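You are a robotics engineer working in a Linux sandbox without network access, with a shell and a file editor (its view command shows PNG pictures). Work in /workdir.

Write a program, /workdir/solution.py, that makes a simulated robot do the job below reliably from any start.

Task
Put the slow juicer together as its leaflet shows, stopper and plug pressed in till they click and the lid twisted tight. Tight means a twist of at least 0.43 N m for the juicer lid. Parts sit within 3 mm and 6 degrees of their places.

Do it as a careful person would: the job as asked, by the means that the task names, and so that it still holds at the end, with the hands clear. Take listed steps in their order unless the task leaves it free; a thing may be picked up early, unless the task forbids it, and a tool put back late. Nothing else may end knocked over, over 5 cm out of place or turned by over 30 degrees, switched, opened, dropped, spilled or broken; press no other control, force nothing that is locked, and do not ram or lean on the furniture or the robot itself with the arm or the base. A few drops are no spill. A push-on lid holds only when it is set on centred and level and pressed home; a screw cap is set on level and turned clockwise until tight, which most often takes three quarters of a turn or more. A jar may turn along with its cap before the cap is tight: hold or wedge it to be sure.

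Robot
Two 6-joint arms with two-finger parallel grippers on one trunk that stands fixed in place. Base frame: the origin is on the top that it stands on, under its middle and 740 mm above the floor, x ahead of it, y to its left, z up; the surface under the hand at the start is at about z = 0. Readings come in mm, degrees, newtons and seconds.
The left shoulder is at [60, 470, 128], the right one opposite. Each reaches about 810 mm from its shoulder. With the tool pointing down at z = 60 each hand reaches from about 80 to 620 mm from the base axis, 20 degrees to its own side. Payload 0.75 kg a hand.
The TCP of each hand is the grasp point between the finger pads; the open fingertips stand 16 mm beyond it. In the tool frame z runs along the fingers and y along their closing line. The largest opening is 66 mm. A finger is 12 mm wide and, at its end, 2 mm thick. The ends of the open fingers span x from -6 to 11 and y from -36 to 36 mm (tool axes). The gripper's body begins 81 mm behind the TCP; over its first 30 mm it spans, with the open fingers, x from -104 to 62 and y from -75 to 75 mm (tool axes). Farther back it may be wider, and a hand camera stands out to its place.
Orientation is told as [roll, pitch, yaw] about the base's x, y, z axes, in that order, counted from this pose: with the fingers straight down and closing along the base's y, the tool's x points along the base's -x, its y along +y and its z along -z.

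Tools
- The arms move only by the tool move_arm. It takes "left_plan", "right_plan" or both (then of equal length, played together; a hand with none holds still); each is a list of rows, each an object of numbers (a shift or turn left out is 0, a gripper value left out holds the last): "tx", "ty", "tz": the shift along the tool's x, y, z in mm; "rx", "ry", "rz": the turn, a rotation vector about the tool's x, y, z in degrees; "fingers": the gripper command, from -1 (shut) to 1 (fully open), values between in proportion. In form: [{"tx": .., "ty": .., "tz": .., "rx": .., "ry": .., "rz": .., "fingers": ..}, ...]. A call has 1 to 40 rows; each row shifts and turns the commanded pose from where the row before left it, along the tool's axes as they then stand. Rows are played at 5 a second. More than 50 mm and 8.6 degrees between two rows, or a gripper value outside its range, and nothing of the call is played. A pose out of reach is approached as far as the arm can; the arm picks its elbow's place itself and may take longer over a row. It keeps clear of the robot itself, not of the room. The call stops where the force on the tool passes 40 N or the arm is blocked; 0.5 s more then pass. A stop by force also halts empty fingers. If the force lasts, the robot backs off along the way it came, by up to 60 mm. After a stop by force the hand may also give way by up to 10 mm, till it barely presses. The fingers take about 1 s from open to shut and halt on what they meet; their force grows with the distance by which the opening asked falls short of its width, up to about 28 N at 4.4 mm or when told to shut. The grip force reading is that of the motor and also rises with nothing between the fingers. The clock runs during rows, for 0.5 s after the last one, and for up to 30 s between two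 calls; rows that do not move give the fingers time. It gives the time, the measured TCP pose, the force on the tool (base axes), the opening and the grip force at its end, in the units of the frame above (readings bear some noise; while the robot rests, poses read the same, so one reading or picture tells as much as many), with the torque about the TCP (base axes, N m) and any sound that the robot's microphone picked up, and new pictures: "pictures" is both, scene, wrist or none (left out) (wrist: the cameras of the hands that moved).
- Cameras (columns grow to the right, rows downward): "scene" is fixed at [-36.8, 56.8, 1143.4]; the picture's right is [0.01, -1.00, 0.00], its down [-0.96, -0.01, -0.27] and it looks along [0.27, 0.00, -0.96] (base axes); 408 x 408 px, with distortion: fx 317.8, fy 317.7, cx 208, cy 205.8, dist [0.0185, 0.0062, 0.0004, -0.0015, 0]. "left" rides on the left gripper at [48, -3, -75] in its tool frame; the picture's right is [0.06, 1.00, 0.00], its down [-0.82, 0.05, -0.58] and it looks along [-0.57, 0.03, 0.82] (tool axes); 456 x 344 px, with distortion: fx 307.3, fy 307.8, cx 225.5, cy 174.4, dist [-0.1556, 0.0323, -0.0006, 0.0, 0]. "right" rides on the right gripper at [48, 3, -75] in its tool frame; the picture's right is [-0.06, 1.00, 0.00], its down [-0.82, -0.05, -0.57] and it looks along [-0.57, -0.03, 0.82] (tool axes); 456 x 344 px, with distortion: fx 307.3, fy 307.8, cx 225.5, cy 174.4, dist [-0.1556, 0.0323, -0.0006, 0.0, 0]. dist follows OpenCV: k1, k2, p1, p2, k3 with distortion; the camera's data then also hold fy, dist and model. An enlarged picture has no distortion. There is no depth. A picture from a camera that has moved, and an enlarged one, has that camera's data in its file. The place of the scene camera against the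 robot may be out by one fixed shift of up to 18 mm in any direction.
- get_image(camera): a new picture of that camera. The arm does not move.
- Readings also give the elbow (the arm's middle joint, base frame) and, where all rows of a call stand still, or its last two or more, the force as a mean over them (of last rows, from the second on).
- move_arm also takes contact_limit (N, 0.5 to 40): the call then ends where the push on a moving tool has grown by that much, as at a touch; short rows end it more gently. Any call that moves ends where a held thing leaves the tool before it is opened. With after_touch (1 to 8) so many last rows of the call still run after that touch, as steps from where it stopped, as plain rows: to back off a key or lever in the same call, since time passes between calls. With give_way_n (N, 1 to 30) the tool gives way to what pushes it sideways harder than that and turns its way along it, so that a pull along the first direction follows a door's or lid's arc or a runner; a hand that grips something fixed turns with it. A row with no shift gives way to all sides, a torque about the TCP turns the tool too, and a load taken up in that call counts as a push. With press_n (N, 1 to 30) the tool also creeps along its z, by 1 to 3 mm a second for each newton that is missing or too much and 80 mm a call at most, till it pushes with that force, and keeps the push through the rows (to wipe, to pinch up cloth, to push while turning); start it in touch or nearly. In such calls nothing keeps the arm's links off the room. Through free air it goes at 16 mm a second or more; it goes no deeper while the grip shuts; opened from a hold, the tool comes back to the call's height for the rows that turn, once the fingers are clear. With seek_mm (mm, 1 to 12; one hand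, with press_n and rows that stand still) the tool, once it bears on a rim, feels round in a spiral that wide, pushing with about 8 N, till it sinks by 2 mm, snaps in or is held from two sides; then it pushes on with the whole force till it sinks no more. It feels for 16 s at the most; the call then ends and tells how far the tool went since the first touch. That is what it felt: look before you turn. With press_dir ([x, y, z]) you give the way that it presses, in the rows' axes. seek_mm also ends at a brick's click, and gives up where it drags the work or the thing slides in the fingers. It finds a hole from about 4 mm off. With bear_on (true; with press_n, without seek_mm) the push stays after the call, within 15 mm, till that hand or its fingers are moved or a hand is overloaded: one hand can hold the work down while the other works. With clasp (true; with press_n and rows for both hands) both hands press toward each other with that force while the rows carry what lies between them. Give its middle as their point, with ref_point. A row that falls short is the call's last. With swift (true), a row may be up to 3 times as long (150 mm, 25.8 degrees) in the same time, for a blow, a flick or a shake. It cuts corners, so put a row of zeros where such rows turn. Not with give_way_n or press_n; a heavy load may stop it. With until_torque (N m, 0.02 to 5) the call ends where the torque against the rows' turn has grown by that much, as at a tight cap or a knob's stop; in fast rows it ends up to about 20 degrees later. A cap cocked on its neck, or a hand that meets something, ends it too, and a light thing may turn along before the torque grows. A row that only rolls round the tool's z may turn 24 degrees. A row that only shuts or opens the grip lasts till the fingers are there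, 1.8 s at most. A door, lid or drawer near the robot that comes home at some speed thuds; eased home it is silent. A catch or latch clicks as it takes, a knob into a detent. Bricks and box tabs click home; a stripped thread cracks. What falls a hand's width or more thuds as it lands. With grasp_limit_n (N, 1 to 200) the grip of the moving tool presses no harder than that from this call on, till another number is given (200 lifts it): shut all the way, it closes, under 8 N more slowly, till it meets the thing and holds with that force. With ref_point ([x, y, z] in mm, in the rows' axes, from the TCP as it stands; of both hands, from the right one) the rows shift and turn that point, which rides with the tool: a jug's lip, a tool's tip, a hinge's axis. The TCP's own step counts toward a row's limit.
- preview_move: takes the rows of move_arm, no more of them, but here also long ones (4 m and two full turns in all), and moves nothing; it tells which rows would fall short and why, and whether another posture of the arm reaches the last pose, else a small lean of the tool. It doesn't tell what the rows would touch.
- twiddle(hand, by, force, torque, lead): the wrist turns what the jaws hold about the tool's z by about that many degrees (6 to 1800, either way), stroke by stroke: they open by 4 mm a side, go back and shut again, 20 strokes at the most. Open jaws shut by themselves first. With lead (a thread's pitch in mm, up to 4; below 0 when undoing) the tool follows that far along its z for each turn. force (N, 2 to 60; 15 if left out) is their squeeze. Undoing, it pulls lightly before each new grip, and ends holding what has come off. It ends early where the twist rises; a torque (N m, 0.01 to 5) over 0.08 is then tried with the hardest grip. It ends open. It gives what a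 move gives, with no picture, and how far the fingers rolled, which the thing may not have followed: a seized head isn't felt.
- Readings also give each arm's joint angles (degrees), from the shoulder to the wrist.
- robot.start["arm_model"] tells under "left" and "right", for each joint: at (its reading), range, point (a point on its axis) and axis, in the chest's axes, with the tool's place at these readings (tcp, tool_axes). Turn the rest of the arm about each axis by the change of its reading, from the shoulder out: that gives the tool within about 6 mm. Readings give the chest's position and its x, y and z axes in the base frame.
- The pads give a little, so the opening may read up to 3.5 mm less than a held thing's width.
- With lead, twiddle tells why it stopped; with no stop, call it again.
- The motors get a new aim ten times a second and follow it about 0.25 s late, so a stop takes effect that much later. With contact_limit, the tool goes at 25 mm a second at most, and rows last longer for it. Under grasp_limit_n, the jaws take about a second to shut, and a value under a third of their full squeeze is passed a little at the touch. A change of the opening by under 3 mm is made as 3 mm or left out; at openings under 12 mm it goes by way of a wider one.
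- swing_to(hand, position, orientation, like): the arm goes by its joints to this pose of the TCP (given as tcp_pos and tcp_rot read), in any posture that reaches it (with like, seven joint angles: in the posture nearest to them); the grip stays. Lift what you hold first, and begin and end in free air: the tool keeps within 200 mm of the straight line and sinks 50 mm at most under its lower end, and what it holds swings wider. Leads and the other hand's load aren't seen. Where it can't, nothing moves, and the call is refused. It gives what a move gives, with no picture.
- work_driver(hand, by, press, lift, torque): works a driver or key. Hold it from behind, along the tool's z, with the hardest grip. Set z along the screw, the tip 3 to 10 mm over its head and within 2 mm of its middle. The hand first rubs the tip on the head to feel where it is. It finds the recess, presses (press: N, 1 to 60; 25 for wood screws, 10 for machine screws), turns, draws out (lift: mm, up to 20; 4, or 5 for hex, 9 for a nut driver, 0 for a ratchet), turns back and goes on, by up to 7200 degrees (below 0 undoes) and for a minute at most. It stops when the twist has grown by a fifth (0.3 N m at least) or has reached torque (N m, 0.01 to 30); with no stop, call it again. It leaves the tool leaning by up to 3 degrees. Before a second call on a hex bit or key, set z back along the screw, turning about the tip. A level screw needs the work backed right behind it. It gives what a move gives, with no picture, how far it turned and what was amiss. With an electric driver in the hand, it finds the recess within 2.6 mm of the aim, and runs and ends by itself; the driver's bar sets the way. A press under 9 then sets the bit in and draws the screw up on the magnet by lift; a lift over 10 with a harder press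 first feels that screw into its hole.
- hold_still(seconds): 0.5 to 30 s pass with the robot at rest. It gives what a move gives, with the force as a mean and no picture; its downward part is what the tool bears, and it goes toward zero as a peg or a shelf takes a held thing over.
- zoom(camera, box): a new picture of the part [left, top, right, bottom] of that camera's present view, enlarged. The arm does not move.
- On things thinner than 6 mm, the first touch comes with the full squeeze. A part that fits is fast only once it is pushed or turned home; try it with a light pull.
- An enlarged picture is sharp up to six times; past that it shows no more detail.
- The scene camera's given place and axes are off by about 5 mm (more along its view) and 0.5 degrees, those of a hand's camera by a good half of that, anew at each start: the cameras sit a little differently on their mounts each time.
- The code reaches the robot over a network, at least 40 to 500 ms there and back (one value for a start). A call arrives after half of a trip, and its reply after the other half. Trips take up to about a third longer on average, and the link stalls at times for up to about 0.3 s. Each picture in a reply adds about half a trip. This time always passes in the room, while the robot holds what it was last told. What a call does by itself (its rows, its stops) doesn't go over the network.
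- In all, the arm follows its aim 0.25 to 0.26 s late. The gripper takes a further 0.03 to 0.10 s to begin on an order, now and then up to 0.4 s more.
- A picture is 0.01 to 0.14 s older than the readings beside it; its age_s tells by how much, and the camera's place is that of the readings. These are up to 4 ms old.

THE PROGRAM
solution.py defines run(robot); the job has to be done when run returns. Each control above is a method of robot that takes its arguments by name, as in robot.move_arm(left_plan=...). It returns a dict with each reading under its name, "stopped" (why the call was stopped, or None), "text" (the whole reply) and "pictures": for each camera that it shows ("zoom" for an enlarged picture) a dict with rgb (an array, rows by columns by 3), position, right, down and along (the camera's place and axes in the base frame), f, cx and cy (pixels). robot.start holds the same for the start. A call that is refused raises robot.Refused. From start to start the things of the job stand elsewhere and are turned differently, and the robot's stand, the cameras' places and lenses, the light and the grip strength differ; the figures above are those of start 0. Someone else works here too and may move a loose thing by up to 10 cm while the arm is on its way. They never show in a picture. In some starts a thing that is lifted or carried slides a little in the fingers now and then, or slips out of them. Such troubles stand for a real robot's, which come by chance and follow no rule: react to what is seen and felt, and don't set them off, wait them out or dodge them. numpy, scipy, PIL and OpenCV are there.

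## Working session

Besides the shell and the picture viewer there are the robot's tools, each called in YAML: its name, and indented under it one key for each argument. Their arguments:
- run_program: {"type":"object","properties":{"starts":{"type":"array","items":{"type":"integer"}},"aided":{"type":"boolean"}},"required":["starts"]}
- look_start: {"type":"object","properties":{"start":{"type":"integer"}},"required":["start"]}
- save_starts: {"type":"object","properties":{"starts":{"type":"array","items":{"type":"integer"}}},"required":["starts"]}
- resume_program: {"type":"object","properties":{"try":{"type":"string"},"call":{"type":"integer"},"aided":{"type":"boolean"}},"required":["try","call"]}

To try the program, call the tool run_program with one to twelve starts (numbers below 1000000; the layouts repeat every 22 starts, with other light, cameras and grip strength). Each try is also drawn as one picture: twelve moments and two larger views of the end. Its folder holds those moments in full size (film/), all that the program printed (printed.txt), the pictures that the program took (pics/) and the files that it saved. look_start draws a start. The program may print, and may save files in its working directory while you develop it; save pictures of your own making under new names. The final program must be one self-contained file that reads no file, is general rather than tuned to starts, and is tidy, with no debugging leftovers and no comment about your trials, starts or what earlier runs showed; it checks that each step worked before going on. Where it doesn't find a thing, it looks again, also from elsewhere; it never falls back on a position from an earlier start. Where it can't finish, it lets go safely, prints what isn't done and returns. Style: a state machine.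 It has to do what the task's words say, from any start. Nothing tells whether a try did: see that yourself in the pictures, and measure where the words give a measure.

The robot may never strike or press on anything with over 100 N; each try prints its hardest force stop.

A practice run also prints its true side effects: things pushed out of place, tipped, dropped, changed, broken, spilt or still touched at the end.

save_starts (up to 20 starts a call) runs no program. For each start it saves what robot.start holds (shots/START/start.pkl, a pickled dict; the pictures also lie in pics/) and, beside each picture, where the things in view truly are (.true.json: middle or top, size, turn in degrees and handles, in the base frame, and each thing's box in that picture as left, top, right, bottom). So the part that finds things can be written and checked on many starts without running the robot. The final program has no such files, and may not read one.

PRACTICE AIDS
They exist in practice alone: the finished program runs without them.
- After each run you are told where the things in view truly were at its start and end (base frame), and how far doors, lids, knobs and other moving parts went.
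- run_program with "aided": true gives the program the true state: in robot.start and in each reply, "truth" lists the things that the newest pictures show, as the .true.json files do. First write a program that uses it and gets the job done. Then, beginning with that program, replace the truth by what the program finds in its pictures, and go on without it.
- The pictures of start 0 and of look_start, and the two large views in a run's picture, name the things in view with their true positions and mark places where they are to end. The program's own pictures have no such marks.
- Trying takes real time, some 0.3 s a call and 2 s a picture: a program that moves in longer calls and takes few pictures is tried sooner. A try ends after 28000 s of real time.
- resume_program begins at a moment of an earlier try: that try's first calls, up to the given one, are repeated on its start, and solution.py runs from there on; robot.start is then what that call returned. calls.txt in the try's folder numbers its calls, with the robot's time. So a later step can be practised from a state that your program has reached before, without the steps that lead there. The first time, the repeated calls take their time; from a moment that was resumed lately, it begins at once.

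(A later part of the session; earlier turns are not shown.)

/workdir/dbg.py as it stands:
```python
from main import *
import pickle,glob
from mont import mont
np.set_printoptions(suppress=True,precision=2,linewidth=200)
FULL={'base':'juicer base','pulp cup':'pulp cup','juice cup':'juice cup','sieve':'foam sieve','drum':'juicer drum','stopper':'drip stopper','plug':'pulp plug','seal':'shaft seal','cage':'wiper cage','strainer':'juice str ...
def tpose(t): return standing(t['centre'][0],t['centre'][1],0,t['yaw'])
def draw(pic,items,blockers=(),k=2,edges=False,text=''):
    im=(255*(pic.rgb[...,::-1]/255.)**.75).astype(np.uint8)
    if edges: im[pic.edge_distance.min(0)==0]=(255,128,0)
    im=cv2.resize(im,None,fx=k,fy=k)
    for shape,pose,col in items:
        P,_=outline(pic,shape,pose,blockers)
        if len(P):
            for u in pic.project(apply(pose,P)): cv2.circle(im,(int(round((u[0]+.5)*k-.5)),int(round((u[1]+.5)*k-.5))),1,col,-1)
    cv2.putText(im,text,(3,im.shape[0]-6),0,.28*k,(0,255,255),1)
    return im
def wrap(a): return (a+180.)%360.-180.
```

```bash
cd /workdir && cat src/f_parts.py src/g_scene.py
```

```text
# ---------------------------------------------------------------- parts and grasps

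@dataclass
class Part:
    """Where a part belongs and how the fingers take it."""

    name: str
    parent: str             # what it is seated on
    x: float                # its seat in the parent's frame
    z: float
    entry: float            # how far it is lowered from where it first meets what is there
    offset: float           # from its axis to the middle of what the fingers take
    width: float            # of what the fingers take
    tips: float             # height of the fingertips on it
    squashes: tuple = (1,)  # the shares of its width that the grip may leave it
    squeeze: float = 200
    drop: float = 0.0       # how far above the seat it is let go
    spare: float = 16.0     # by how much the fingers open wider than what they take

    @property
    def shape(self):
        return SHAPES[self.name]

    @property
    def opening(self):
        return min(66.0, self.width + self.spare)

    def grasp(self, turn, lean, side):
        """The tool's pose in the part's frame; it leans about the closing line."""
        tips = shift(0, side * self.offset, self.tips + 6 * abs(math.sin(math.radians(lean))))
        return spin(2, turn) @ tips @ spin(1, -lean) @ TOOL_DOWN @ shift(*-FINGERTIPS)


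PARTS = [
    Part("pulp cup", "base", Base.RING_X, Base.TRAY, 5, 34.3, 3, 54),
    Part("juice cup", "base", -Base.RING_X, Base.TRAY, 5, 34.3, 3, 54),
    Part("sieve", "juice cup", 0, 56, 11, 32.1, 10, 17, (0.63, 0.66, 0.7, 0.75), drop=5),
    Part("drum", "base", 0, Base.DECK, 34, 56.1, 4, 30),
    Part("stopper", "drum", Drum.JUICE_X, 14, 9, 0, 20, 12, (0.93,)),
    Part("plug", "drum", Drum.PULP_X, 14, 9, 0, 28, 12, (0.93,)),
    Part("seal", "base", 0, 110, 9, 0, 24, 1.5, (0.81,), 6, drop=20),
    Part("cage", "base", 0, 110, 45, 45.25, 4.5, 47.5, spare=11),
    Part("strainer", "base", 0, 110, 55, 39.25, 4.5, 59.5),
    Part("auger", "base", 0, 120, 52, 0, 13.5, 58),
    Part("lid", "base", 0, 145.3, 9, 0, 43.4, 69, drop=3),
    Part("hopper", "base", 0, 225, 12, 45.75, 4.5, 27),
    Part("pusher", "base", 0, 194.3, 66, 0, 24.6, 60),
]
BUNGS = ("stopper", "plug")
PUSH_FITS = (*BUNGS, "seal")
STANDING_FREE = ("pulp cup", "juice cup", "sieve")
BACK = shift(0, 0, -55)
LEANS = (0, 10, -10, 20, -20, 30, -30, 40, -40, 50, -50, 60, -60, 125, -125, 140, -140)
TURNS = np.arange(0, 360, 15.0)


@dataclass
class Move:
    """One carry of a part, to its seat or to a free spot of the table."""

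    part: Part
    arm: Arm
    grasp: np.ndarray       # the tool in the part's frame
    source: np.ndarray
    target: np.ndarray
    to_seat: bool
    cost: float
    touch_up: bool = False  # the part stands in its seat under a spout and is only shifted a little
    holding: bool = False
    setbacks: int = 0
    last_seen: np.ndarray = None

    def __post_init__(self):
        self.last_seen = self.source[:3, 3]

    @property
    def entry(self):
        return self.part.entry if self.to_seat and not self.touch_up else 1.0

    @property
    def foot(self):
        """The middle of the part's underside, in the tool frame."""
        return inverse(self.grasp)[:3, 3]

    def tool(self, height=0.0):
        """The tool's pose with the part so far above its target."""
        return shift(0, 0, height) @ self.target @ self.grasp

    def height(self):
        return -self.arm.miss(self.tool(), self.foot)[2]


def awkwardness(room, arm, part, pose, rise, limit):
    """How ill a tool pose suits the arm, with the ways up and back from it, and how little room the hand has."""
    path = []
    for stop in (pose, shift(0, 0, rise) @ pose, pose @ BACK):
        path.append(arm.reach(stop, 3))
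        if path[-1] is None:
            return np.inf
    _, _, elbow, roll, pitch, twist = np.abs(path).T
    cost = ((max(0, 40 - elbow.min()) / 14) ** 2 + (max(0, 60 - elbow[0]) / 18) ** 2 + (roll.max() / 60) ** 2
            + (twist.max() / 200) ** 2 + (max(0, 35 - pitch.min()) / 10) ** 2)
    if part.name in PUSH_FITS and pose[2, 3] > Base.DECK:
        cost += (max(0, 68 - elbow[0]) / 8) ** 2
    gap = room.clearance(arm, path, hand_points(part.opening), part.name) if cost < limit else -np.inf
    return cost + 3 * (max(0, 14 - gap) / 10) ** 2 + 8 * max(0, 1.5 - gap)


def best_turn(room, arm, part, place, grasp, rise, limit=45.0):
    """The cost and pose of the turn about the part's own axis at which a grasp suits this place best."""
    best, lying = (np.inf, place), 45 < tilt(place) < 135
    if lying:
        place = place @ spin(2, bearing(place[2, :2]))
    for turn in (0,) if part.shape.keyed else (0, 180) if lying else TURNS:
        turned = place @ spin(2, turn)
        cost = awkwardness(room, arm, part, turned @ grasp, rise, min(limit, best[0]))
        if cost < min(limit, best[0]):
            best = cost, turned
    return best


def plan_move(room, arms, part, source, target, to_seat, limit=20.0):
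    """The move whose arm and grasp suit both the place where the part is and its target, or None."""
    best, least = None, (tilt(source) + tilt(target)) / 2
    for lean, arm, side, turn in itertools.product(LEANS, arms, (1, -1) if part.offset else (1,),
                                                   TURNS if part.shape.keyed else (0,)):
        grasp, cost = part.grasp(turn, lean, side), ((abs(lean) - least) / 20) ** 2
        if cost >= limit or (part.offset and abs(lean) > 60):
            continue
        picking, taken = best_turn(room, arm, part, source, grasp, 30, limit - cost)
        if cost + picking < limit:
            rise = part.entry + 22 if to_seat else 28
            putting, put = best_turn(room, arm, part, target, grasp, rise, limit - cost - picking)
            if cost + picking + putting < limit:
                limit = cost + picking + putting
                best = Move(part, arm, grasp, taken, put, to_seat, limit)
    return best


def free_spots(room, part, near):
    """Places on the table with room for the part and the fingers, well apart, the nearest to a point first."""
    spots = table_points((130, -400), (580, 330), 20)
    gaps = np.min([room.gaps(spots + (0, 0, z), part.name, table=False) for z in (8, 45)], axis=0)
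    spots = spots[gaps > part.shape.bound + 20]
    while len(spots):
        spot = spots[np.argmin(norm(spots[:, :2] - near[:2]))]
        spots = spots[norm(spots - spot) > 45]
        yield standing(*spot, bearing(room.poses["base"][:, 0]))


def plan(room, arms, part):
    """The part's next move: to its seat, or first to a spot where it stands better for that."""
    source, seat = room.poses[part.name], shift(0, 0, part.drop) @ room.seat(part)
    best = plan_move(room, arms, part, source, seat, True)
    limit = best.cost - 6 if best else 36.0
    rests = [rest for rest in part.shape.rests() if abs(tilt(rest) - 90) < 15] if tilt(source) > 140 else [np.eye(4)]
    for spot in itertools.islice(free_spots(room, part, (source + seat)[:3, 3] / 2), 24):
        if limit < 4:
            break
        for rest, yaw in itertools.product(rests, range(0, 360, 60) if tilt(source) > 140 else (0,)):
            onward = plan_move(room, arms, part, spot, seat, True, min(limit, 20))
            move = onward and plan_move(room, arms, part, source, spot @ spin(2, yaw) @ rest, False,
                                        min(limit - onward.cost, 24))
            if move:
                best, limit = move, move.cost + onward.cost - 4
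    return best


# ---------------------------------------------------------------- calibration

ERROR_SPREAD = np.array([0.6, 0.6, 0.6, 3, 3, 3, 8, 8, 4, 0.5, 0.5, 0.5, 2.5, 2.5, 2.5, 0.4, 0.4, 0.4])


def viewpoint(arm, point, turn, pitch, roll, distance):
    """The tool pose from which the hand's camera looks at a point; turn counts from the arm's own bearing."""
    heading = bearing(point - arm.shoulder[:3, 3])
    pose = spin(2, heading) @ spin(1, -pitch) @ spin(0, roll) @ spin(2, turn) @ TOOL_DOWN
    camera = pose @ arm.mount
    pose[:3, 3] = point - distance * camera[:3, 2] - camera[:3, 3]
    return pose


def adjust(arm, base, base_spread, sightings):
    """Fits the arm's errors and the base's place to sightings (joints, base in the camera, weight)."""
    def placed(values):
        return base @ standing(values[18], values[19], 0, values[20])

    def misses(values):
        arm.calibrate(values[:18])
        out = [values / np.r_[ERROR_SPREAD, base_spread]]
        for joints, seen, weight in sightings:
            miss = weight @ unscrew(inverse(arm.camera(joints) @ seen) @ placed(values))
            out.append(miss / (1 + miss @ miss / 40) ** 0.35)
        return np.concatenate(out)

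    values = least_squares(misses, np.r_[arm.errors, 0, 0, 0], x_scale=np.r_[ERROR_SPREAD, base_spread]).x
    arm.calibrate(values[:18])
    return placed(values)


def sighting(joints, picture, found):
    doubt = np.linalg.inv(found.information + 1e-3 * np.eye(6)) + np.diag([0.25, 0.25, 0.25, 0.08, 0.08, 0.08]) ** 2
    return joints, inverse(picture.pose) @ found.pose, np.linalg.cholesky(np.linalg.inv(doubt)).T


# ---------------------------------------------------------------- finding the parts

TABLE = np.array([(-60.0, -700.0), (820.0, 520.0)])
TILES = [(x, y) for x in (200, 540) for y in (-420, -80, 260)]


def overhead(robot):
    """Enlarged pictures of the scene camera, joined into one that looks straight down, at a pixel to the mm."""
    whole = robot.get_image(camera="scene")["pictures"]["scene"]
    view = Picture(whole)
    shots = [whole]
    for x, y in TILES:
        middle = np.array([x, y, 30.0])
        half = min(210 * view.scale(middle), view.size.min() / 2)
        centre = np.clip(view.project(middle), half, view.size - half)
        box = np.r_[centre - half, centre + half].tolist()
        shots.append(robot.zoom(camera="scene", box=box)["pictures"]["zoom"])
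    return join(shots)


def join(shots):
    (x, y, height), (near, right), (far, left) = shots[0]["position"], *TABLE
    floor = np.stack(np.meshgrid(np.arange(far, near, -1), np.arange(left, right, -1), [0.0], indexing="ij"), -1)[:, :, 0]
    rgb, weights = np.zeros(floor.shape, np.float32), np.full(floor.shape[:2], 1e-6, np.float32)
    for shot in shots:
        view = Picture(shot)
        pixels = view.project(floor).astype(np.float32)
        inside = np.minimum(pixels, view.size - 1 - pixels).min(-1)
        weight = np.clip(inside, 0, 20 if shot is not shots[0] else 0.01)
        rgb += weight[..., None] * cv2.remap(shot["rgb"], pixels, None, cv2.INTER_CUBIC)
        weights += weight
    return {"rgb": (rgb / weights[..., None]).astype(np.uint8), "position": (x, y, height), "right": (0, -1, 0),
            "down": (-1, 0, 0), "along": (0, 0, -1), "f": height, "cx": left - y, "cy": far - x}


def first(items):
    return items[0]


def tints(picture):
    """Every pixel's colour, in the terms of COLOURS."""
    red, green, blue = np.moveaxis(np.log(picture.plain + 0.03), -1, 0)
    light = (red + green + blue) / 3
    table = table_points((50, -450), (520, 350), 10)
    table = table[picture.sees(table, ())]
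    light -= np.median(light[picture.index(picture.project(table))] if len(table) else light)
    return np.dstack([red - green, blue - green, light])


class Finder:
    """Searches a picture for things that rest on the table, by their colours and edges."""

    SURE = 0.33

    def __init__(self, picture, room):
        self.picture, self.room, self.colours = picture, room, tints(picture)
        self.shade = 1.0 if picture.blockers else 0.35     # a hand casts shadows, and its camera sees little table

    def likeness(self, colours, name):
        """From 1 for the colour of this thing down to 0."""
        colour = np.array(COLOURS[name], np.float32)
        spread = np.r_[0.1 + 0.2 * np.abs(colour[:2]), self.shade].astype(np.float32)
        return 1 / (1 + (((colours - colour) / spread) ** 2).sum(-1) / 4) ** 2

    def leaflet(self):
        """The leaflet's place, from the front edge of the sheet behind the base, or None."""
        base = self.room.poses["base"]
        xs, ys = base[0, 3] + np.arange(120, 450, 2.0), base[1, 3] + np.arange(-400, 400, 4.0)
        spots = np.stack(np.meshgrid(xs, ys, [0.0], indexing="ij"), -1)[:, :, 0]
        paper = self.likeness(self.colours[self.picture.index(self.picture.project(spots))], "leaflet") > 0.4
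        share = cv2.blur(paper.astype(np.float32), (104, 3))
        rows = np.flatnonzero(share.max(1) > 0.7)
        if len(rows):
            row = share[min(rows[0] + 2, len(xs) - 1)]
            return standing(xs[rows[0]] + 92, ys[row > row.max() - 0.02].mean())
        return None

    def matches(self, shape, rest, alike, spots):
        """How well a shape in this rest pose matches at each spot."""
        picture, scores = self.picture, np.zeros(len(spots))
        cells = spots[:, 0] // 130 * 100 + spots[:, 1] // 130
        for cell in np.unique(cells):
            middle = spots[cells == cell].mean(0)
            pose, offsets = shift(*middle) @ rest, (spots[cells == cell] - middle)[:, None]
            points, tangents = outline(picture, shape, pose, ())
            if len(points) >= 8:
                every = 1 + len(points) // 70
                points, skin = apply(pose, points[::every]), apply(pose, shape.skin[::3])
                skin = skin[picture.sees(skin, [(shape, pose)])]
                normals = picture.normals(points, tangents[::every] @ pose[:3, :3].T)
                edges = picture.nearness(picture.project(points + offsets), normals, 3 * picture.scale(middle))
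                colour = alike[picture.index(picture.project(skin + offsets))].sum(1) / max(len(skin), 1)
                scores[cells == cell] = edges.mean(1) * (0.4 + colour)
        return scores

    def colour(self, name, pose):
        """How well the picture has the thing's colour where it would show."""
        skin = apply(pose, SHAPES[name].skin)
        skin = skin[self.picture.sees(skin, [(SHAPES[name], pose), *self.room.blockers(name.replace("spouts", "drum"))])]
        colours = self.colours[self.picture.index(self.picture.project(skin))]
        return self.likeness(colours, name).sum() / (len(skin) + 3)

    def in_view(self, name, pose):
        return self.picture.holds(apply(pose, SHAPES[name].skin)).mean() > 0.6

    def confirm(self, name, guess):
        """The score and pose of a thing that rests near the guess."""
        shape = SHAPES[name]
        frame = shift(*apply(guess, (0, 0, shape.height / 2)))
        spread = (3, 3, 0, 0, 0, 5 * (shape.keyed or 1 < tilt(guess) < 179))
        guess = self.turn_drum(guess) if name == "drum" else guess
        found = fit([self.picture], shape, guess, spread, frame, self.room.blockers(name))
        return found.merit * (0.4 + self.colour(name, found.pose)), found.pose

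    def turn_drum(self, drum):
        """The drum's pose with the turn at which its black spouts show best, the narrow and the wide one."""
        turns = sorted(range(0, 180, 5), key=lambda turn: -self.colour("spouts", drum @ spin(2, turn)))
        other = next(turn for turn in turns if 20 < abs(turn - turns[0]) < 160)
        fits = [fit([self.picture], SHAPES["spouts"], drum @ spin(2, turn + half), (2.5, 2.5, 0, 0, 0, 4),
                    blockers=self.room.blockers("drum")) for turn in (turns[0], other) for half in (0, 180)]
        return max(fits, key=lambda found: (found.merit + 1) * (1 + self.colour("spouts", found.pose))).pose

    def candidates(self, name, rests, spots, count=4):
        """The best places for a thing among these spots, as pairs of score and pose."""
        picture, shape, alike = self.picture, SHAPES[name], self.likeness(self.colours, name)
        spots, guesses = spots[picture.holds(spots)], []
        for rest in rests if len(spots) else ():
            middle = apply(rest, (0, 0, shape.height / 2))
            width = 1 + int(min(2 * shape.radius, 110) * picture.scale(spots.mean(0)))
            promise = cv2.blur(alike, (width, width))[picture.index(picture.project(spots + middle[2] * UP))]
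            yaws = range(0, 180, 12) if shape.keyed else range(0, 360, 15) if 1 < tilt(rest) < 179 else (0,)
            hopeful, own = spots[np.argsort(-promise)[:12000 if len(yaws) == 1 else 3000]], []
            for yaw in yaws:
                pose = spin(2, yaw) @ shift(-middle[0], -middle[1]) @ rest
                scores = self.matches(shape, pose, alike, hopeful)
                for _ in range(count):
                    best = np.argmax(scores)
                    own.append((scores[best], shift(*hopeful[best]) @ pose))
                    scores[norm(hopeful - hopeful[best]) < shape.radius / 2] = 0
            guesses += sorted(own, key=first)[-count:]
        return sorted((self.confirm(name, guess) for _, guess in guesses), key=first, reverse=True)

    def find(self, names, spots, toppled):
        """Puts into the room those of these parts that show at one of the spots, the surest first."""
        room, found = self.room, []
        spots = spots[room.gaps(spots + 6 * UP, table=False, fixtures=False) > 0]
        for name in names:
            rests = SHAPES[name].rests()[:None if toppled else 1]
            found += [(score - 0.03 * (tilt(pose) > 1), name, pose) for score, pose in self.candidates(name, rests, spots)]
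        for score, name, pose in sorted(found, key=first, reverse=True):
            inside = room.gaps(apply(pose, SHAPES[name].skin), table=False, fixtures=False) < -2
            if score > self.SURE and name not in room.poses and inside.mean() < 0.1 and self.in_view(name, pose):
                room.poses[name] = pose
```

```bash
cd /workdir && cat dev.py brief.py build.sh tmp/sol_dev.py; cat src/a_maths.py
```

```text
import main, os, time, sys, functools
from dbg import *
SHORT={v:k for k,v in FULL.items()}
def r1(v): return '['+' '.join('%.1f'%x for x in np.ravel(v))+']'
def say(*a): open('log.txt','a').write(' '.join(str(x) for x in a)+'\n')
class Spy:
    def __init__(s,r): s._r=r; s.start=r.start; s.Refused=r.Refused; s.n=0; s.truth={}; s.job=None; s.t=0; s.take(r.start); s.fill()
    def fill(s):
        s.start=dict(s.start); s.start['pictures']=dict(s.start.get('pictures') or {})
        for c in('scene','left','right'):
            if c not in s.start['pictures']: s.start['pictures'][c]=s.get_image(camera=c)['pictures'][c]
    def take(s,r):
        for t in r.get('truth') or []:
            n=SHORT.get(t['name'],t['name']); o=s.truth.get(n); m=s.job and s.job.move
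            if n in FULL and o and (norm(np.array(t['centre'])-o['ref'])>1.8) and not (m and m.part.name==n and m.holding): say('    [%d] MOVED'%s.n,n,r1(o['ref']),r1(t['centre']),t['tilt']); o=None
            t['ref']=t['centre'] if o is None or (m and m.part.name==n and m.holding) else o['ref']; s.truth[n]=t
    def __getattr__(s,name):
        def f(**k):
            r=getattr(s._r,name)(**k); s.n+=1; s.take(r); s.t=r.get('time_s',s.t)
            if r.get('heard') or r.get('stopped'): say('    [%d]'%s.n,r.get('heard'),r.get('stopped'))
            return r
        return f
def tr(spy,n):
    t=spy.truth.get(n); return t and 'T%s z%.0f tilt %s yaw %.0f'%(r1(t['centre'][:2]),t['foot_top_z'][0],t['tilt'],t['yaw'])
class Dev(Job):
    cache=True; k=0; resumed=False
    def save(s,tag,pic,items,text='',k=2):
        s.k+=1; cv2.imwrite(f'd{s.k:03d}_{tag.replace(" ","")}.jpg',draw(pic,items,text=text,k=k),[1,80])
    def key(s): return '/workdir/tmp/cal3_%s.pkl'%'_'.join('%.0f'%v for v in s.robot.start['pictures']['scene']['position'])
    def survey(s):
        if s.robot.start['time_s']>5 and not s.calibrated:
            c=pickle.load(open(s.key(),'rb')); s.load(c); s.robot.get_image(camera='scene'); s.room.poses={'base':c['base']}; gone=True
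            for p in PARTS[::-1]:
                t=s.robot.truth.get(p.name)
                if t is not None and (p.name in s.unseated or t['foot_top_z'][0]<8): continue
                if t is None and gone: continue
                gone=False; s.room.seated.add(p.name)
            for p in PARTS:
                if p.name in s.room.seated: s.room.poses[p.name]=s.room.seat(p)
            say('resumed',s.room.seated)
        return Job.survey(s)
    unseated=()
    def load(s,c):
        for a,e in zip(s.arms,c['errors']): a.calibrate(e)
        s.scene_error=c['scene_error']; s.room.leaflet=c['leaflet']; s.calibrated=True; s.C=c['C']
    def calibrate(s):
        if s.cache and os.path.exists(s.key()):
            c=pickle.load(open(s.key(),'rb')); s.room.shift(c['base']@inverse(s.room.poses['base']),list(s.room.poses)); s.load(c); return s.survey
        nxt=Job.calibrate(s); B=s.room.poses['base']
        if 'base' in s.robot.truth: s.C=tpose(s.robot.truth['base'])@inverse(B)
        say(' off',r1(B[:2,3]-(s.C@B)[:2,3]),'yaw %.1f'%bearing(s.C[:,0]),*[r1(a.errors) for a in s.arms])
        pickle.dump(dict(errors=[a.errors for a in s.arms],base=B,C=s.C,scene_error=s.scene_error,leaflet=s.room.leaflet),open(s.key(),'wb')); return nxt
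PU=[]
def PUSH(arm):
    t='P '+' '.join(PU); PU.clear(); return t
def install(job,spy):
    fit0=main.fit; job.fits=[]
    def fit1(pics,shape,guess,spread,frame=None,blockers=(),tries=3):
        f=fit0(pics,shape,guess,spread,frame,blockers,tries); job.fits.append((pics[0],shape,guess,f)); del job.fits[:-20]; return f
    main.fit=fit1
    def wrap_(obj,name,after):
        f=getattr(obj,name)
        @functools.wraps(f)
        def g(*a,**k):
            job.fits.clear() if name in('locate','check_hold') else 0
            b=job.move and job.move.grasp.copy()
            try: r=f(*a,**k)
            except Exception as e:
                if name=='check_hold' and job.fits: after(None,a,k,b)
                raise
            after(r,a,k,b); return r
        setattr(obj,name,g)
    def mid(n,P): return r1(apply(job.C@P,(0,0,SHAPES[n].height/2))[:2])+' z%.1f'%P[2,3]
    def a_locate(r,a,k,b):
        pic,shape,guess,f=job.fits[-1]; job.save(a[1]+'_look',pic,[(shape,f.pose,(0,255,0))],'%.2f'%f.support)
        say('  look',a[1],'' if r is not None else 'FAILED','sup %.2f seen %.2f col %.2f'%(f.support,f.seen,Finder(pic,job.room).colour(a[1],f.pose)),r1(f.pose[:3,3]-a[2][:3,3]),'at',mid(a[1],f.pose),'tilt %.1f'%tilt(f.pose),tr(spy,a[1])); keep('look',a[1],pic,f.pose,guess=guess,spread=a[3])
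    def a_hold(r,a,k,b):
        m=job.move; pic,shape,guess,f=max(job.fits[-len(m.part.squashes):],key=lambda t:t[3].merit); job.save(m.part.name+'_hold',pic,[(shape,f.pose,(0,255,0))],'%.2f'%f.support)
        P=m.arm.tool()@inverse(m.grasp)
        say('  hold sup %.2f seen %.2f k %.2f n %d'%(f.support,f.seen,np.linalg.det(guess),len(job.fits)),r1(unscrew(shift(0,0,-12)@inverse(m.grasp)@b@shift(0,0,12))),'open',m.arm.opening,'tilt %.1f'%tilt(P),'at',mid(m.part.name,P),tr(spy,m.part.name))
        keep('hold',m.part.name,pic,f.pose,grasp=b)
    def keep(kind,name,pic,pose,**more):
        pickle.dump(dict(kind=kind,name=name,rgb=pic.rgb,cam=pic.pose,focal=pic.focal,centre=pic.centre,lens=pic.lens,fingers=(pic.blockers[0][0].half*2,pic.blockers[0][1]),pose=pose,poses=dict(job.room.poses),seated=set(job.room.seated),truth=dict(spy.truth),C=job.C,**more),open('p%03d.pkl'%job.k,'wb'))
    def a_drum(r,a,k,b):
        pic,shape,G,g=job.fits[-1]; job.save('spouts',pic,[(shape,g.pose,(0,255,0))],'%.2f'%g.support); m=job.move; B=job.room.poses['base']
        say('     spouts sup %.2f seen %.2f'%(g.support,g.seen),r1((g.pose-B)[:2,3]),'yaw %.1f'%(bearing(g.pose[:,0])-bearing(B[:,0])),'socket',r1(apply(job.C,m.target[:3,3])[:2]),tr(spy,'drum'))
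    wrap_(job,'find_socket',a_drum)
    wrap_(job,'locate',a_locate); wrap_(job,'check_hold',a_hold)
    find0=Finder.find
    def find1(F,names,spots,toppled):
        names=list(names); find0(F,names,spots,toppled); R=job.room
        say('  find',toppled,'missing',job.missing,*(['\n    %s %.2f at %s tilt %.0f %s'%(n,F.confirm(n,R.poses[n])[0],mid(n,R.poses[n]),tilt(R.poses[n]),tr(spy,n)) for n in names if n in R.poses] if len(names)<13 else []))
        pic=F.picture; rgb=pic.rgb; pic.rgb=(rgb*(1-.4*pic.hidden[...,None])).astype(np.uint8)
        job.save('find',pic,[(SHAPES[n],p,(0,255,0)) for n,p in R.poses.items()],k=1 if pic.size[0]>600 else 2); pic.rgb=rgb
        if names and job.calibrated: pickle.dump(dict(kind='find',names=names,rgb=pic.rgb,cam=pic.pose,focal=pic.focal,centre=pic.centre,lens=pic.lens,hidden=pic.hidden,poses=dict(R.poses),seated=set(R.seated),leaflet=R.leaflet,truth=dict(spy.truth),C=job.C),open('f%03d.pkl'%job.k,'wb'))
    Finder.find=find1
    for arm in job.arms:
        def a_motion(name,arm=arm):
            def after(r,a,k,b):
                m=job.move
                if name=='bear_down' and a[2]==0 or name=='sink' and sys._getframe(2).f_code.co_name in('come_down','line_up'): return
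                if m and m.holding: say('   [%d]'%spy.n,name,a[2:] if name=='bear_down' else '','%.1f'%(r or 0),'foot',r1(-arm.miss(m.tool(),m.foot)),'tilt %.1f'%tilt(arm.tool()@inverse(m.grasp)),r1(arm.reply[arm.side+'_force']),arm.opening,PUSH(arm))
                else: say('   [%d]'%spy.n,'come_down',r1(-arm.miss(a[0],a[1])),PUSH(arm))
            return after
        for name in('come_down','bear_down','sink'): wrap_(arm,name,a_motion(name))
        def a_press(r,a,k,b,arm=arm): say('   [%d] press'%spy.n,a[0],'tips',r1(apply(arm.tool(),FINGERTIPS)-job.room.seat(job.move.part)[:3,3]),'elbow %.0f'%arm.joints[2],r1(arm.reply[arm.side+'_force']),arm.opening)
        def a_roll(r,a,k,b,arm=arm):
            if r>0.2 or a[0]<0: say('   [%d] roll %.0f'%(spy.n,a[0]),r,'q6 %.0f'%arm.joints[5],tr(spy,'lid'))
        wrap_(arm,'press',a_press); wrap_(arm,'roll',a_roll)
        def pushing(point,arm=arm,f=arm.pushing):
            v=f(point); L=sys._getframe(1).f_locals; PU.append('%.0f/%.1f'%(v,-arm.miss(L['pose'],point)[2])); return v
        arm.pushing=pushing
    def state(name):
        f=getattr(job,name)
        @functools.wraps(f)
        def g():
            m=job.move
            if name=='approach': say('==',m.part.name,m.arm.side,'lean %.0f cost %.1f'%(180-tilt(m.grasp),m.cost),'' if m.to_seat else 'RELAY '+r1(m.target[:2,3]),'TOUCHUP'*bool(m.touch_up),'call',spy.n,'t %.0f real %.0f'%(spy.t,time.time()-T0))
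            elif name not in('choose','grasp','carry','lower','release','verify','accept'): say(' >',name,'call',spy.n,'t %.0f real %.0f'%(spy.t,time.time()-T0))
            if name=='choose' and job.until and job.until in job.room.seated: return None
            try: return f()
            except Exception as e: say(' TROUBLE',name,e); raise
        setattr(job,name,g)
    for name in STATES:
        if hasattr(job,name): state(name)
    main.print=lambda *a: (say(' PRINT',*a) if str(a[0]).startswith(('verify:','survey: the base')) and len(a)==2 or a[0]=='survey: the base has been moved' else 0,print(*a))
STATES='survey calibrate choose approach grasp carry lower release click tighten verify accept recover push_seal search put_aside give_up'.split()
def run(robot,**opt):
    global T0; T0=time.time()
    spy=Spy(robot); job=spy.job=Dev(spy); job.C=np.eye(4); job.until=None; job.__dict__.update(opt); install(job,spy)
    try: job.run()
    finally:
        spy.get_image(camera='scene'); say('END t %.0f real %.0f calls %d'%(spy.t,time.time()-T0,spy.n))
        for n in FULL: say('  ',n,tr(spy,n))
import sys,re
for d in sys.argv[1:]:
    print('#####',d)
    L=open(d+'/log.txt').read().split('\n'); out=[]; cur=''
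    for l in L:
        m=re.match(r'\s+hold sup ([\d.]+) seen [\d.]+ k ([\d.]+) n (\d+) \[(.*?)\] open ([\d.]+) tilt ([\d.]+) at \[(.*?)\] z([-\d.]+) (?:T\[(.*?)\] z([-\d.]+) tilt (\d+))?',l)
        if m:
            v=[float(x) for x in m[4].split()]; e=[a-b for a,b in zip(map(float,m[7].split()+[m[8]]),map(float,m[9].split()+[m[10]]))] if m[9] else [0]
            if float(m[1])>.6 and max(map(abs,v[:3]))<3 and max(map(abs,v[3:]))<5 and max(map(abs,e))<3.2: cur+=' h'; continue
            cur+=' H(%s %s e%s t%s)'%(m[1],m[4],[round(x) for x in e],m[11]); continue
        m=re.match(r'\s+look (.*?) (FAILED)? sup ([\d.]+) seen [\d.]+ col ([\d.]+) \[.*?\] at \[(.*?)\] z([-\d.]+) tilt ([\d.]+) (?:T\[(.*?)\] z([-\d.]+) tilt (\d+))?',l)
        if m:
            e=[a-b for a,b in zip(map(float,m[5].split()+[m[6]]),map(float,m[8].split()+[m[9]]))] if m[8] else [0]
            if not m[2] and float(m[3])>.62 and max(map(abs,e))<2.5 and float(m[7])<3: cur+=' l'; continue
            cur+=' L(%s%s e%s t%s/%s)'%(m[2] or '',m[3],[round(x) for x in e],m[7],m[10]); continue
        m=re.match(r'\s+\[\d+\] come_down +([-\d.]+) foot \[(.*?)\] tilt ([\d.]+)',l)
        if m: cur+=' d' if float(m[1])<1.5 and max(abs(float(x)) for x in m[2].split()[:2])<1.5 else ' D(%s t%s)'%(m[2],m[3]); continue
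        m=re.match(r'\s+\[\d+\] come_down \[(.*?)\]',l)
        if m: cur+=' g' if max(abs(float(x)) for x in m[1].split())<2 else ' G(%s)'%m[1]; continue
        m=re.match(r'\s+\[\d+\] press (\d+) tips \[.*? ([-\d.]+)\]',l)
        if m: cur+=' p%s:%s'%(m[1],m[2]); continue
        m=re.match(r'\s+\[\d+\] roll ([-\d]+) ([-\d.]+)',l)
        if m: cur+=' r'+m[2]; continue
        m=re.match(r'\s+\[(\d+)\] MOVED (.*?) \[(.*?)\] \[(.*?)\] (\d+)',l)
        if m:
            e=[float(b)-float(a) for a,b in zip(m[3].split(),m[4].split())]
            if max(map(abs,e))>3.5 or int(m[5])>3: cur+=' MOVED[%s](%s %s t%s)'%(m[1],m[2],[round(x) for x in e],m[5])
            continue
        if 'spouts' in l: cur+=' s'+l.split()[2]; continue
        if 'bear_down' in l: cur+=' b'; continue
        if ' sink ' in l or 'find True missing []'==l.strip(): continue
        if l.startswith('==') or l.startswith('END'): out.append(cur); cur=re.sub(r' real \d+','',l); continue
        if out and out[-1].startswith('') and cur.startswith('END'): cur+=' |'+re.sub(r'\.0| tilt 0| yaw \S+','',l.strip()); continue
        cur+=' '+re.sub(r' t \d+ real \d+| None','',l.strip())
    print('\n'.join(out+[cur]))
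#!/bin/bash
cd /workdir; cat src/*.py > main.py
import sys; sys.path.insert(0,'/workdir')
from dev import run
"""Assembles the slow juicer in the order of its leaflet.

The scene camera finds the parts, the hand cameras calibrate both arms on the
juicer's base, and a state machine then picks, seats and checks one part after
the other. Lengths are in mm and angles in degrees; a pose is a 4x4 matrix.
"""
import itertools
import math
from dataclasses import dataclass

import cv2
import numpy as np
from scipy.optimize import least_squares
from scipy.spatial.transform import Rotation

# ---------------------------------------------------------------- poses

UP = np.array([0.0, 0.0, 1.0])
TOOL_DOWN = np.diag([-1.0, 1.0, -1.0, 1.0])


def shift(x=0.0, y=0.0, z=0.0):
    pose = np.eye(4)
    pose[:3, 3] = x, y, z
    return pose


def spin(axis, angle):
    """A turn about the x, y or z axis (0, 1 or 2)."""
    c, s = math.cos(math.radians(angle)), math.sin(math.radians(angle))
    i, j = (axis + 1) % 3, (axis + 2) % 3
    pose = np.eye(4)
    pose[i, i], pose[i, j], pose[j, i], pose[j, j] = c, -s, s, c
    return pose


def screw(step):
    """The pose of a shift (first three values) and a rotation vector (last three)."""
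    pose = shift(*step[:3])
    pose[:3, :3] = cv2.Rodrigues(np.radians(np.asarray(step[3:], float)))[0]
    return pose


def unscrew(pose):
    return np.r_[pose[:3, 3], Rotation.from_matrix(pose[:3, :3]).as_rotvec(degrees=True)]


def inverse(pose):
    back = np.eye(4)
    back[:3, :3] = pose[:3, :3].T
    back[:3, 3] = -back[:3, :3] @ pose[:3, 3]
    return back


def apply(pose, points):
    return np.asarray(points, float) @ pose[:3, :3].T + pose[:3, 3]


def norm(vectors):
    return np.linalg.norm(vectors, axis=-1)


def unit(vectors):
    return vectors / (norm(vectors)[..., None] + 1e-12)


def bearing(vector):
    return math.degrees(math.atan2(vector[1], vector[0]))


def tilt(pose):
    return math.degrees(math.acos(min(1.0, max(-1.0, pose[2, 2]))))


def standing(x, y, z=0.0, yaw=0.0):
    return shift(x, y, z) @ spin(2, yaw)


def levelled(pose):
    """The pose after the least turn that makes its z axis upright."""
    axis = np.cross(pose[:3, 2], UP)
    level = screw(np.r_[0, 0, 0, unit(axis) * tilt(pose)]) @ pose
    level[:3, 3] = pose[:3, 3]
    return level


def between(first, last, share):
    pose = first @ screw(np.r_[0, 0, 0, unscrew(inverse(first) @ last)[3:] * share])
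    pose[:3, 3] = first[:3, 3] + share * (last[:3, 3] - first[:3, 3])
    return pose
```

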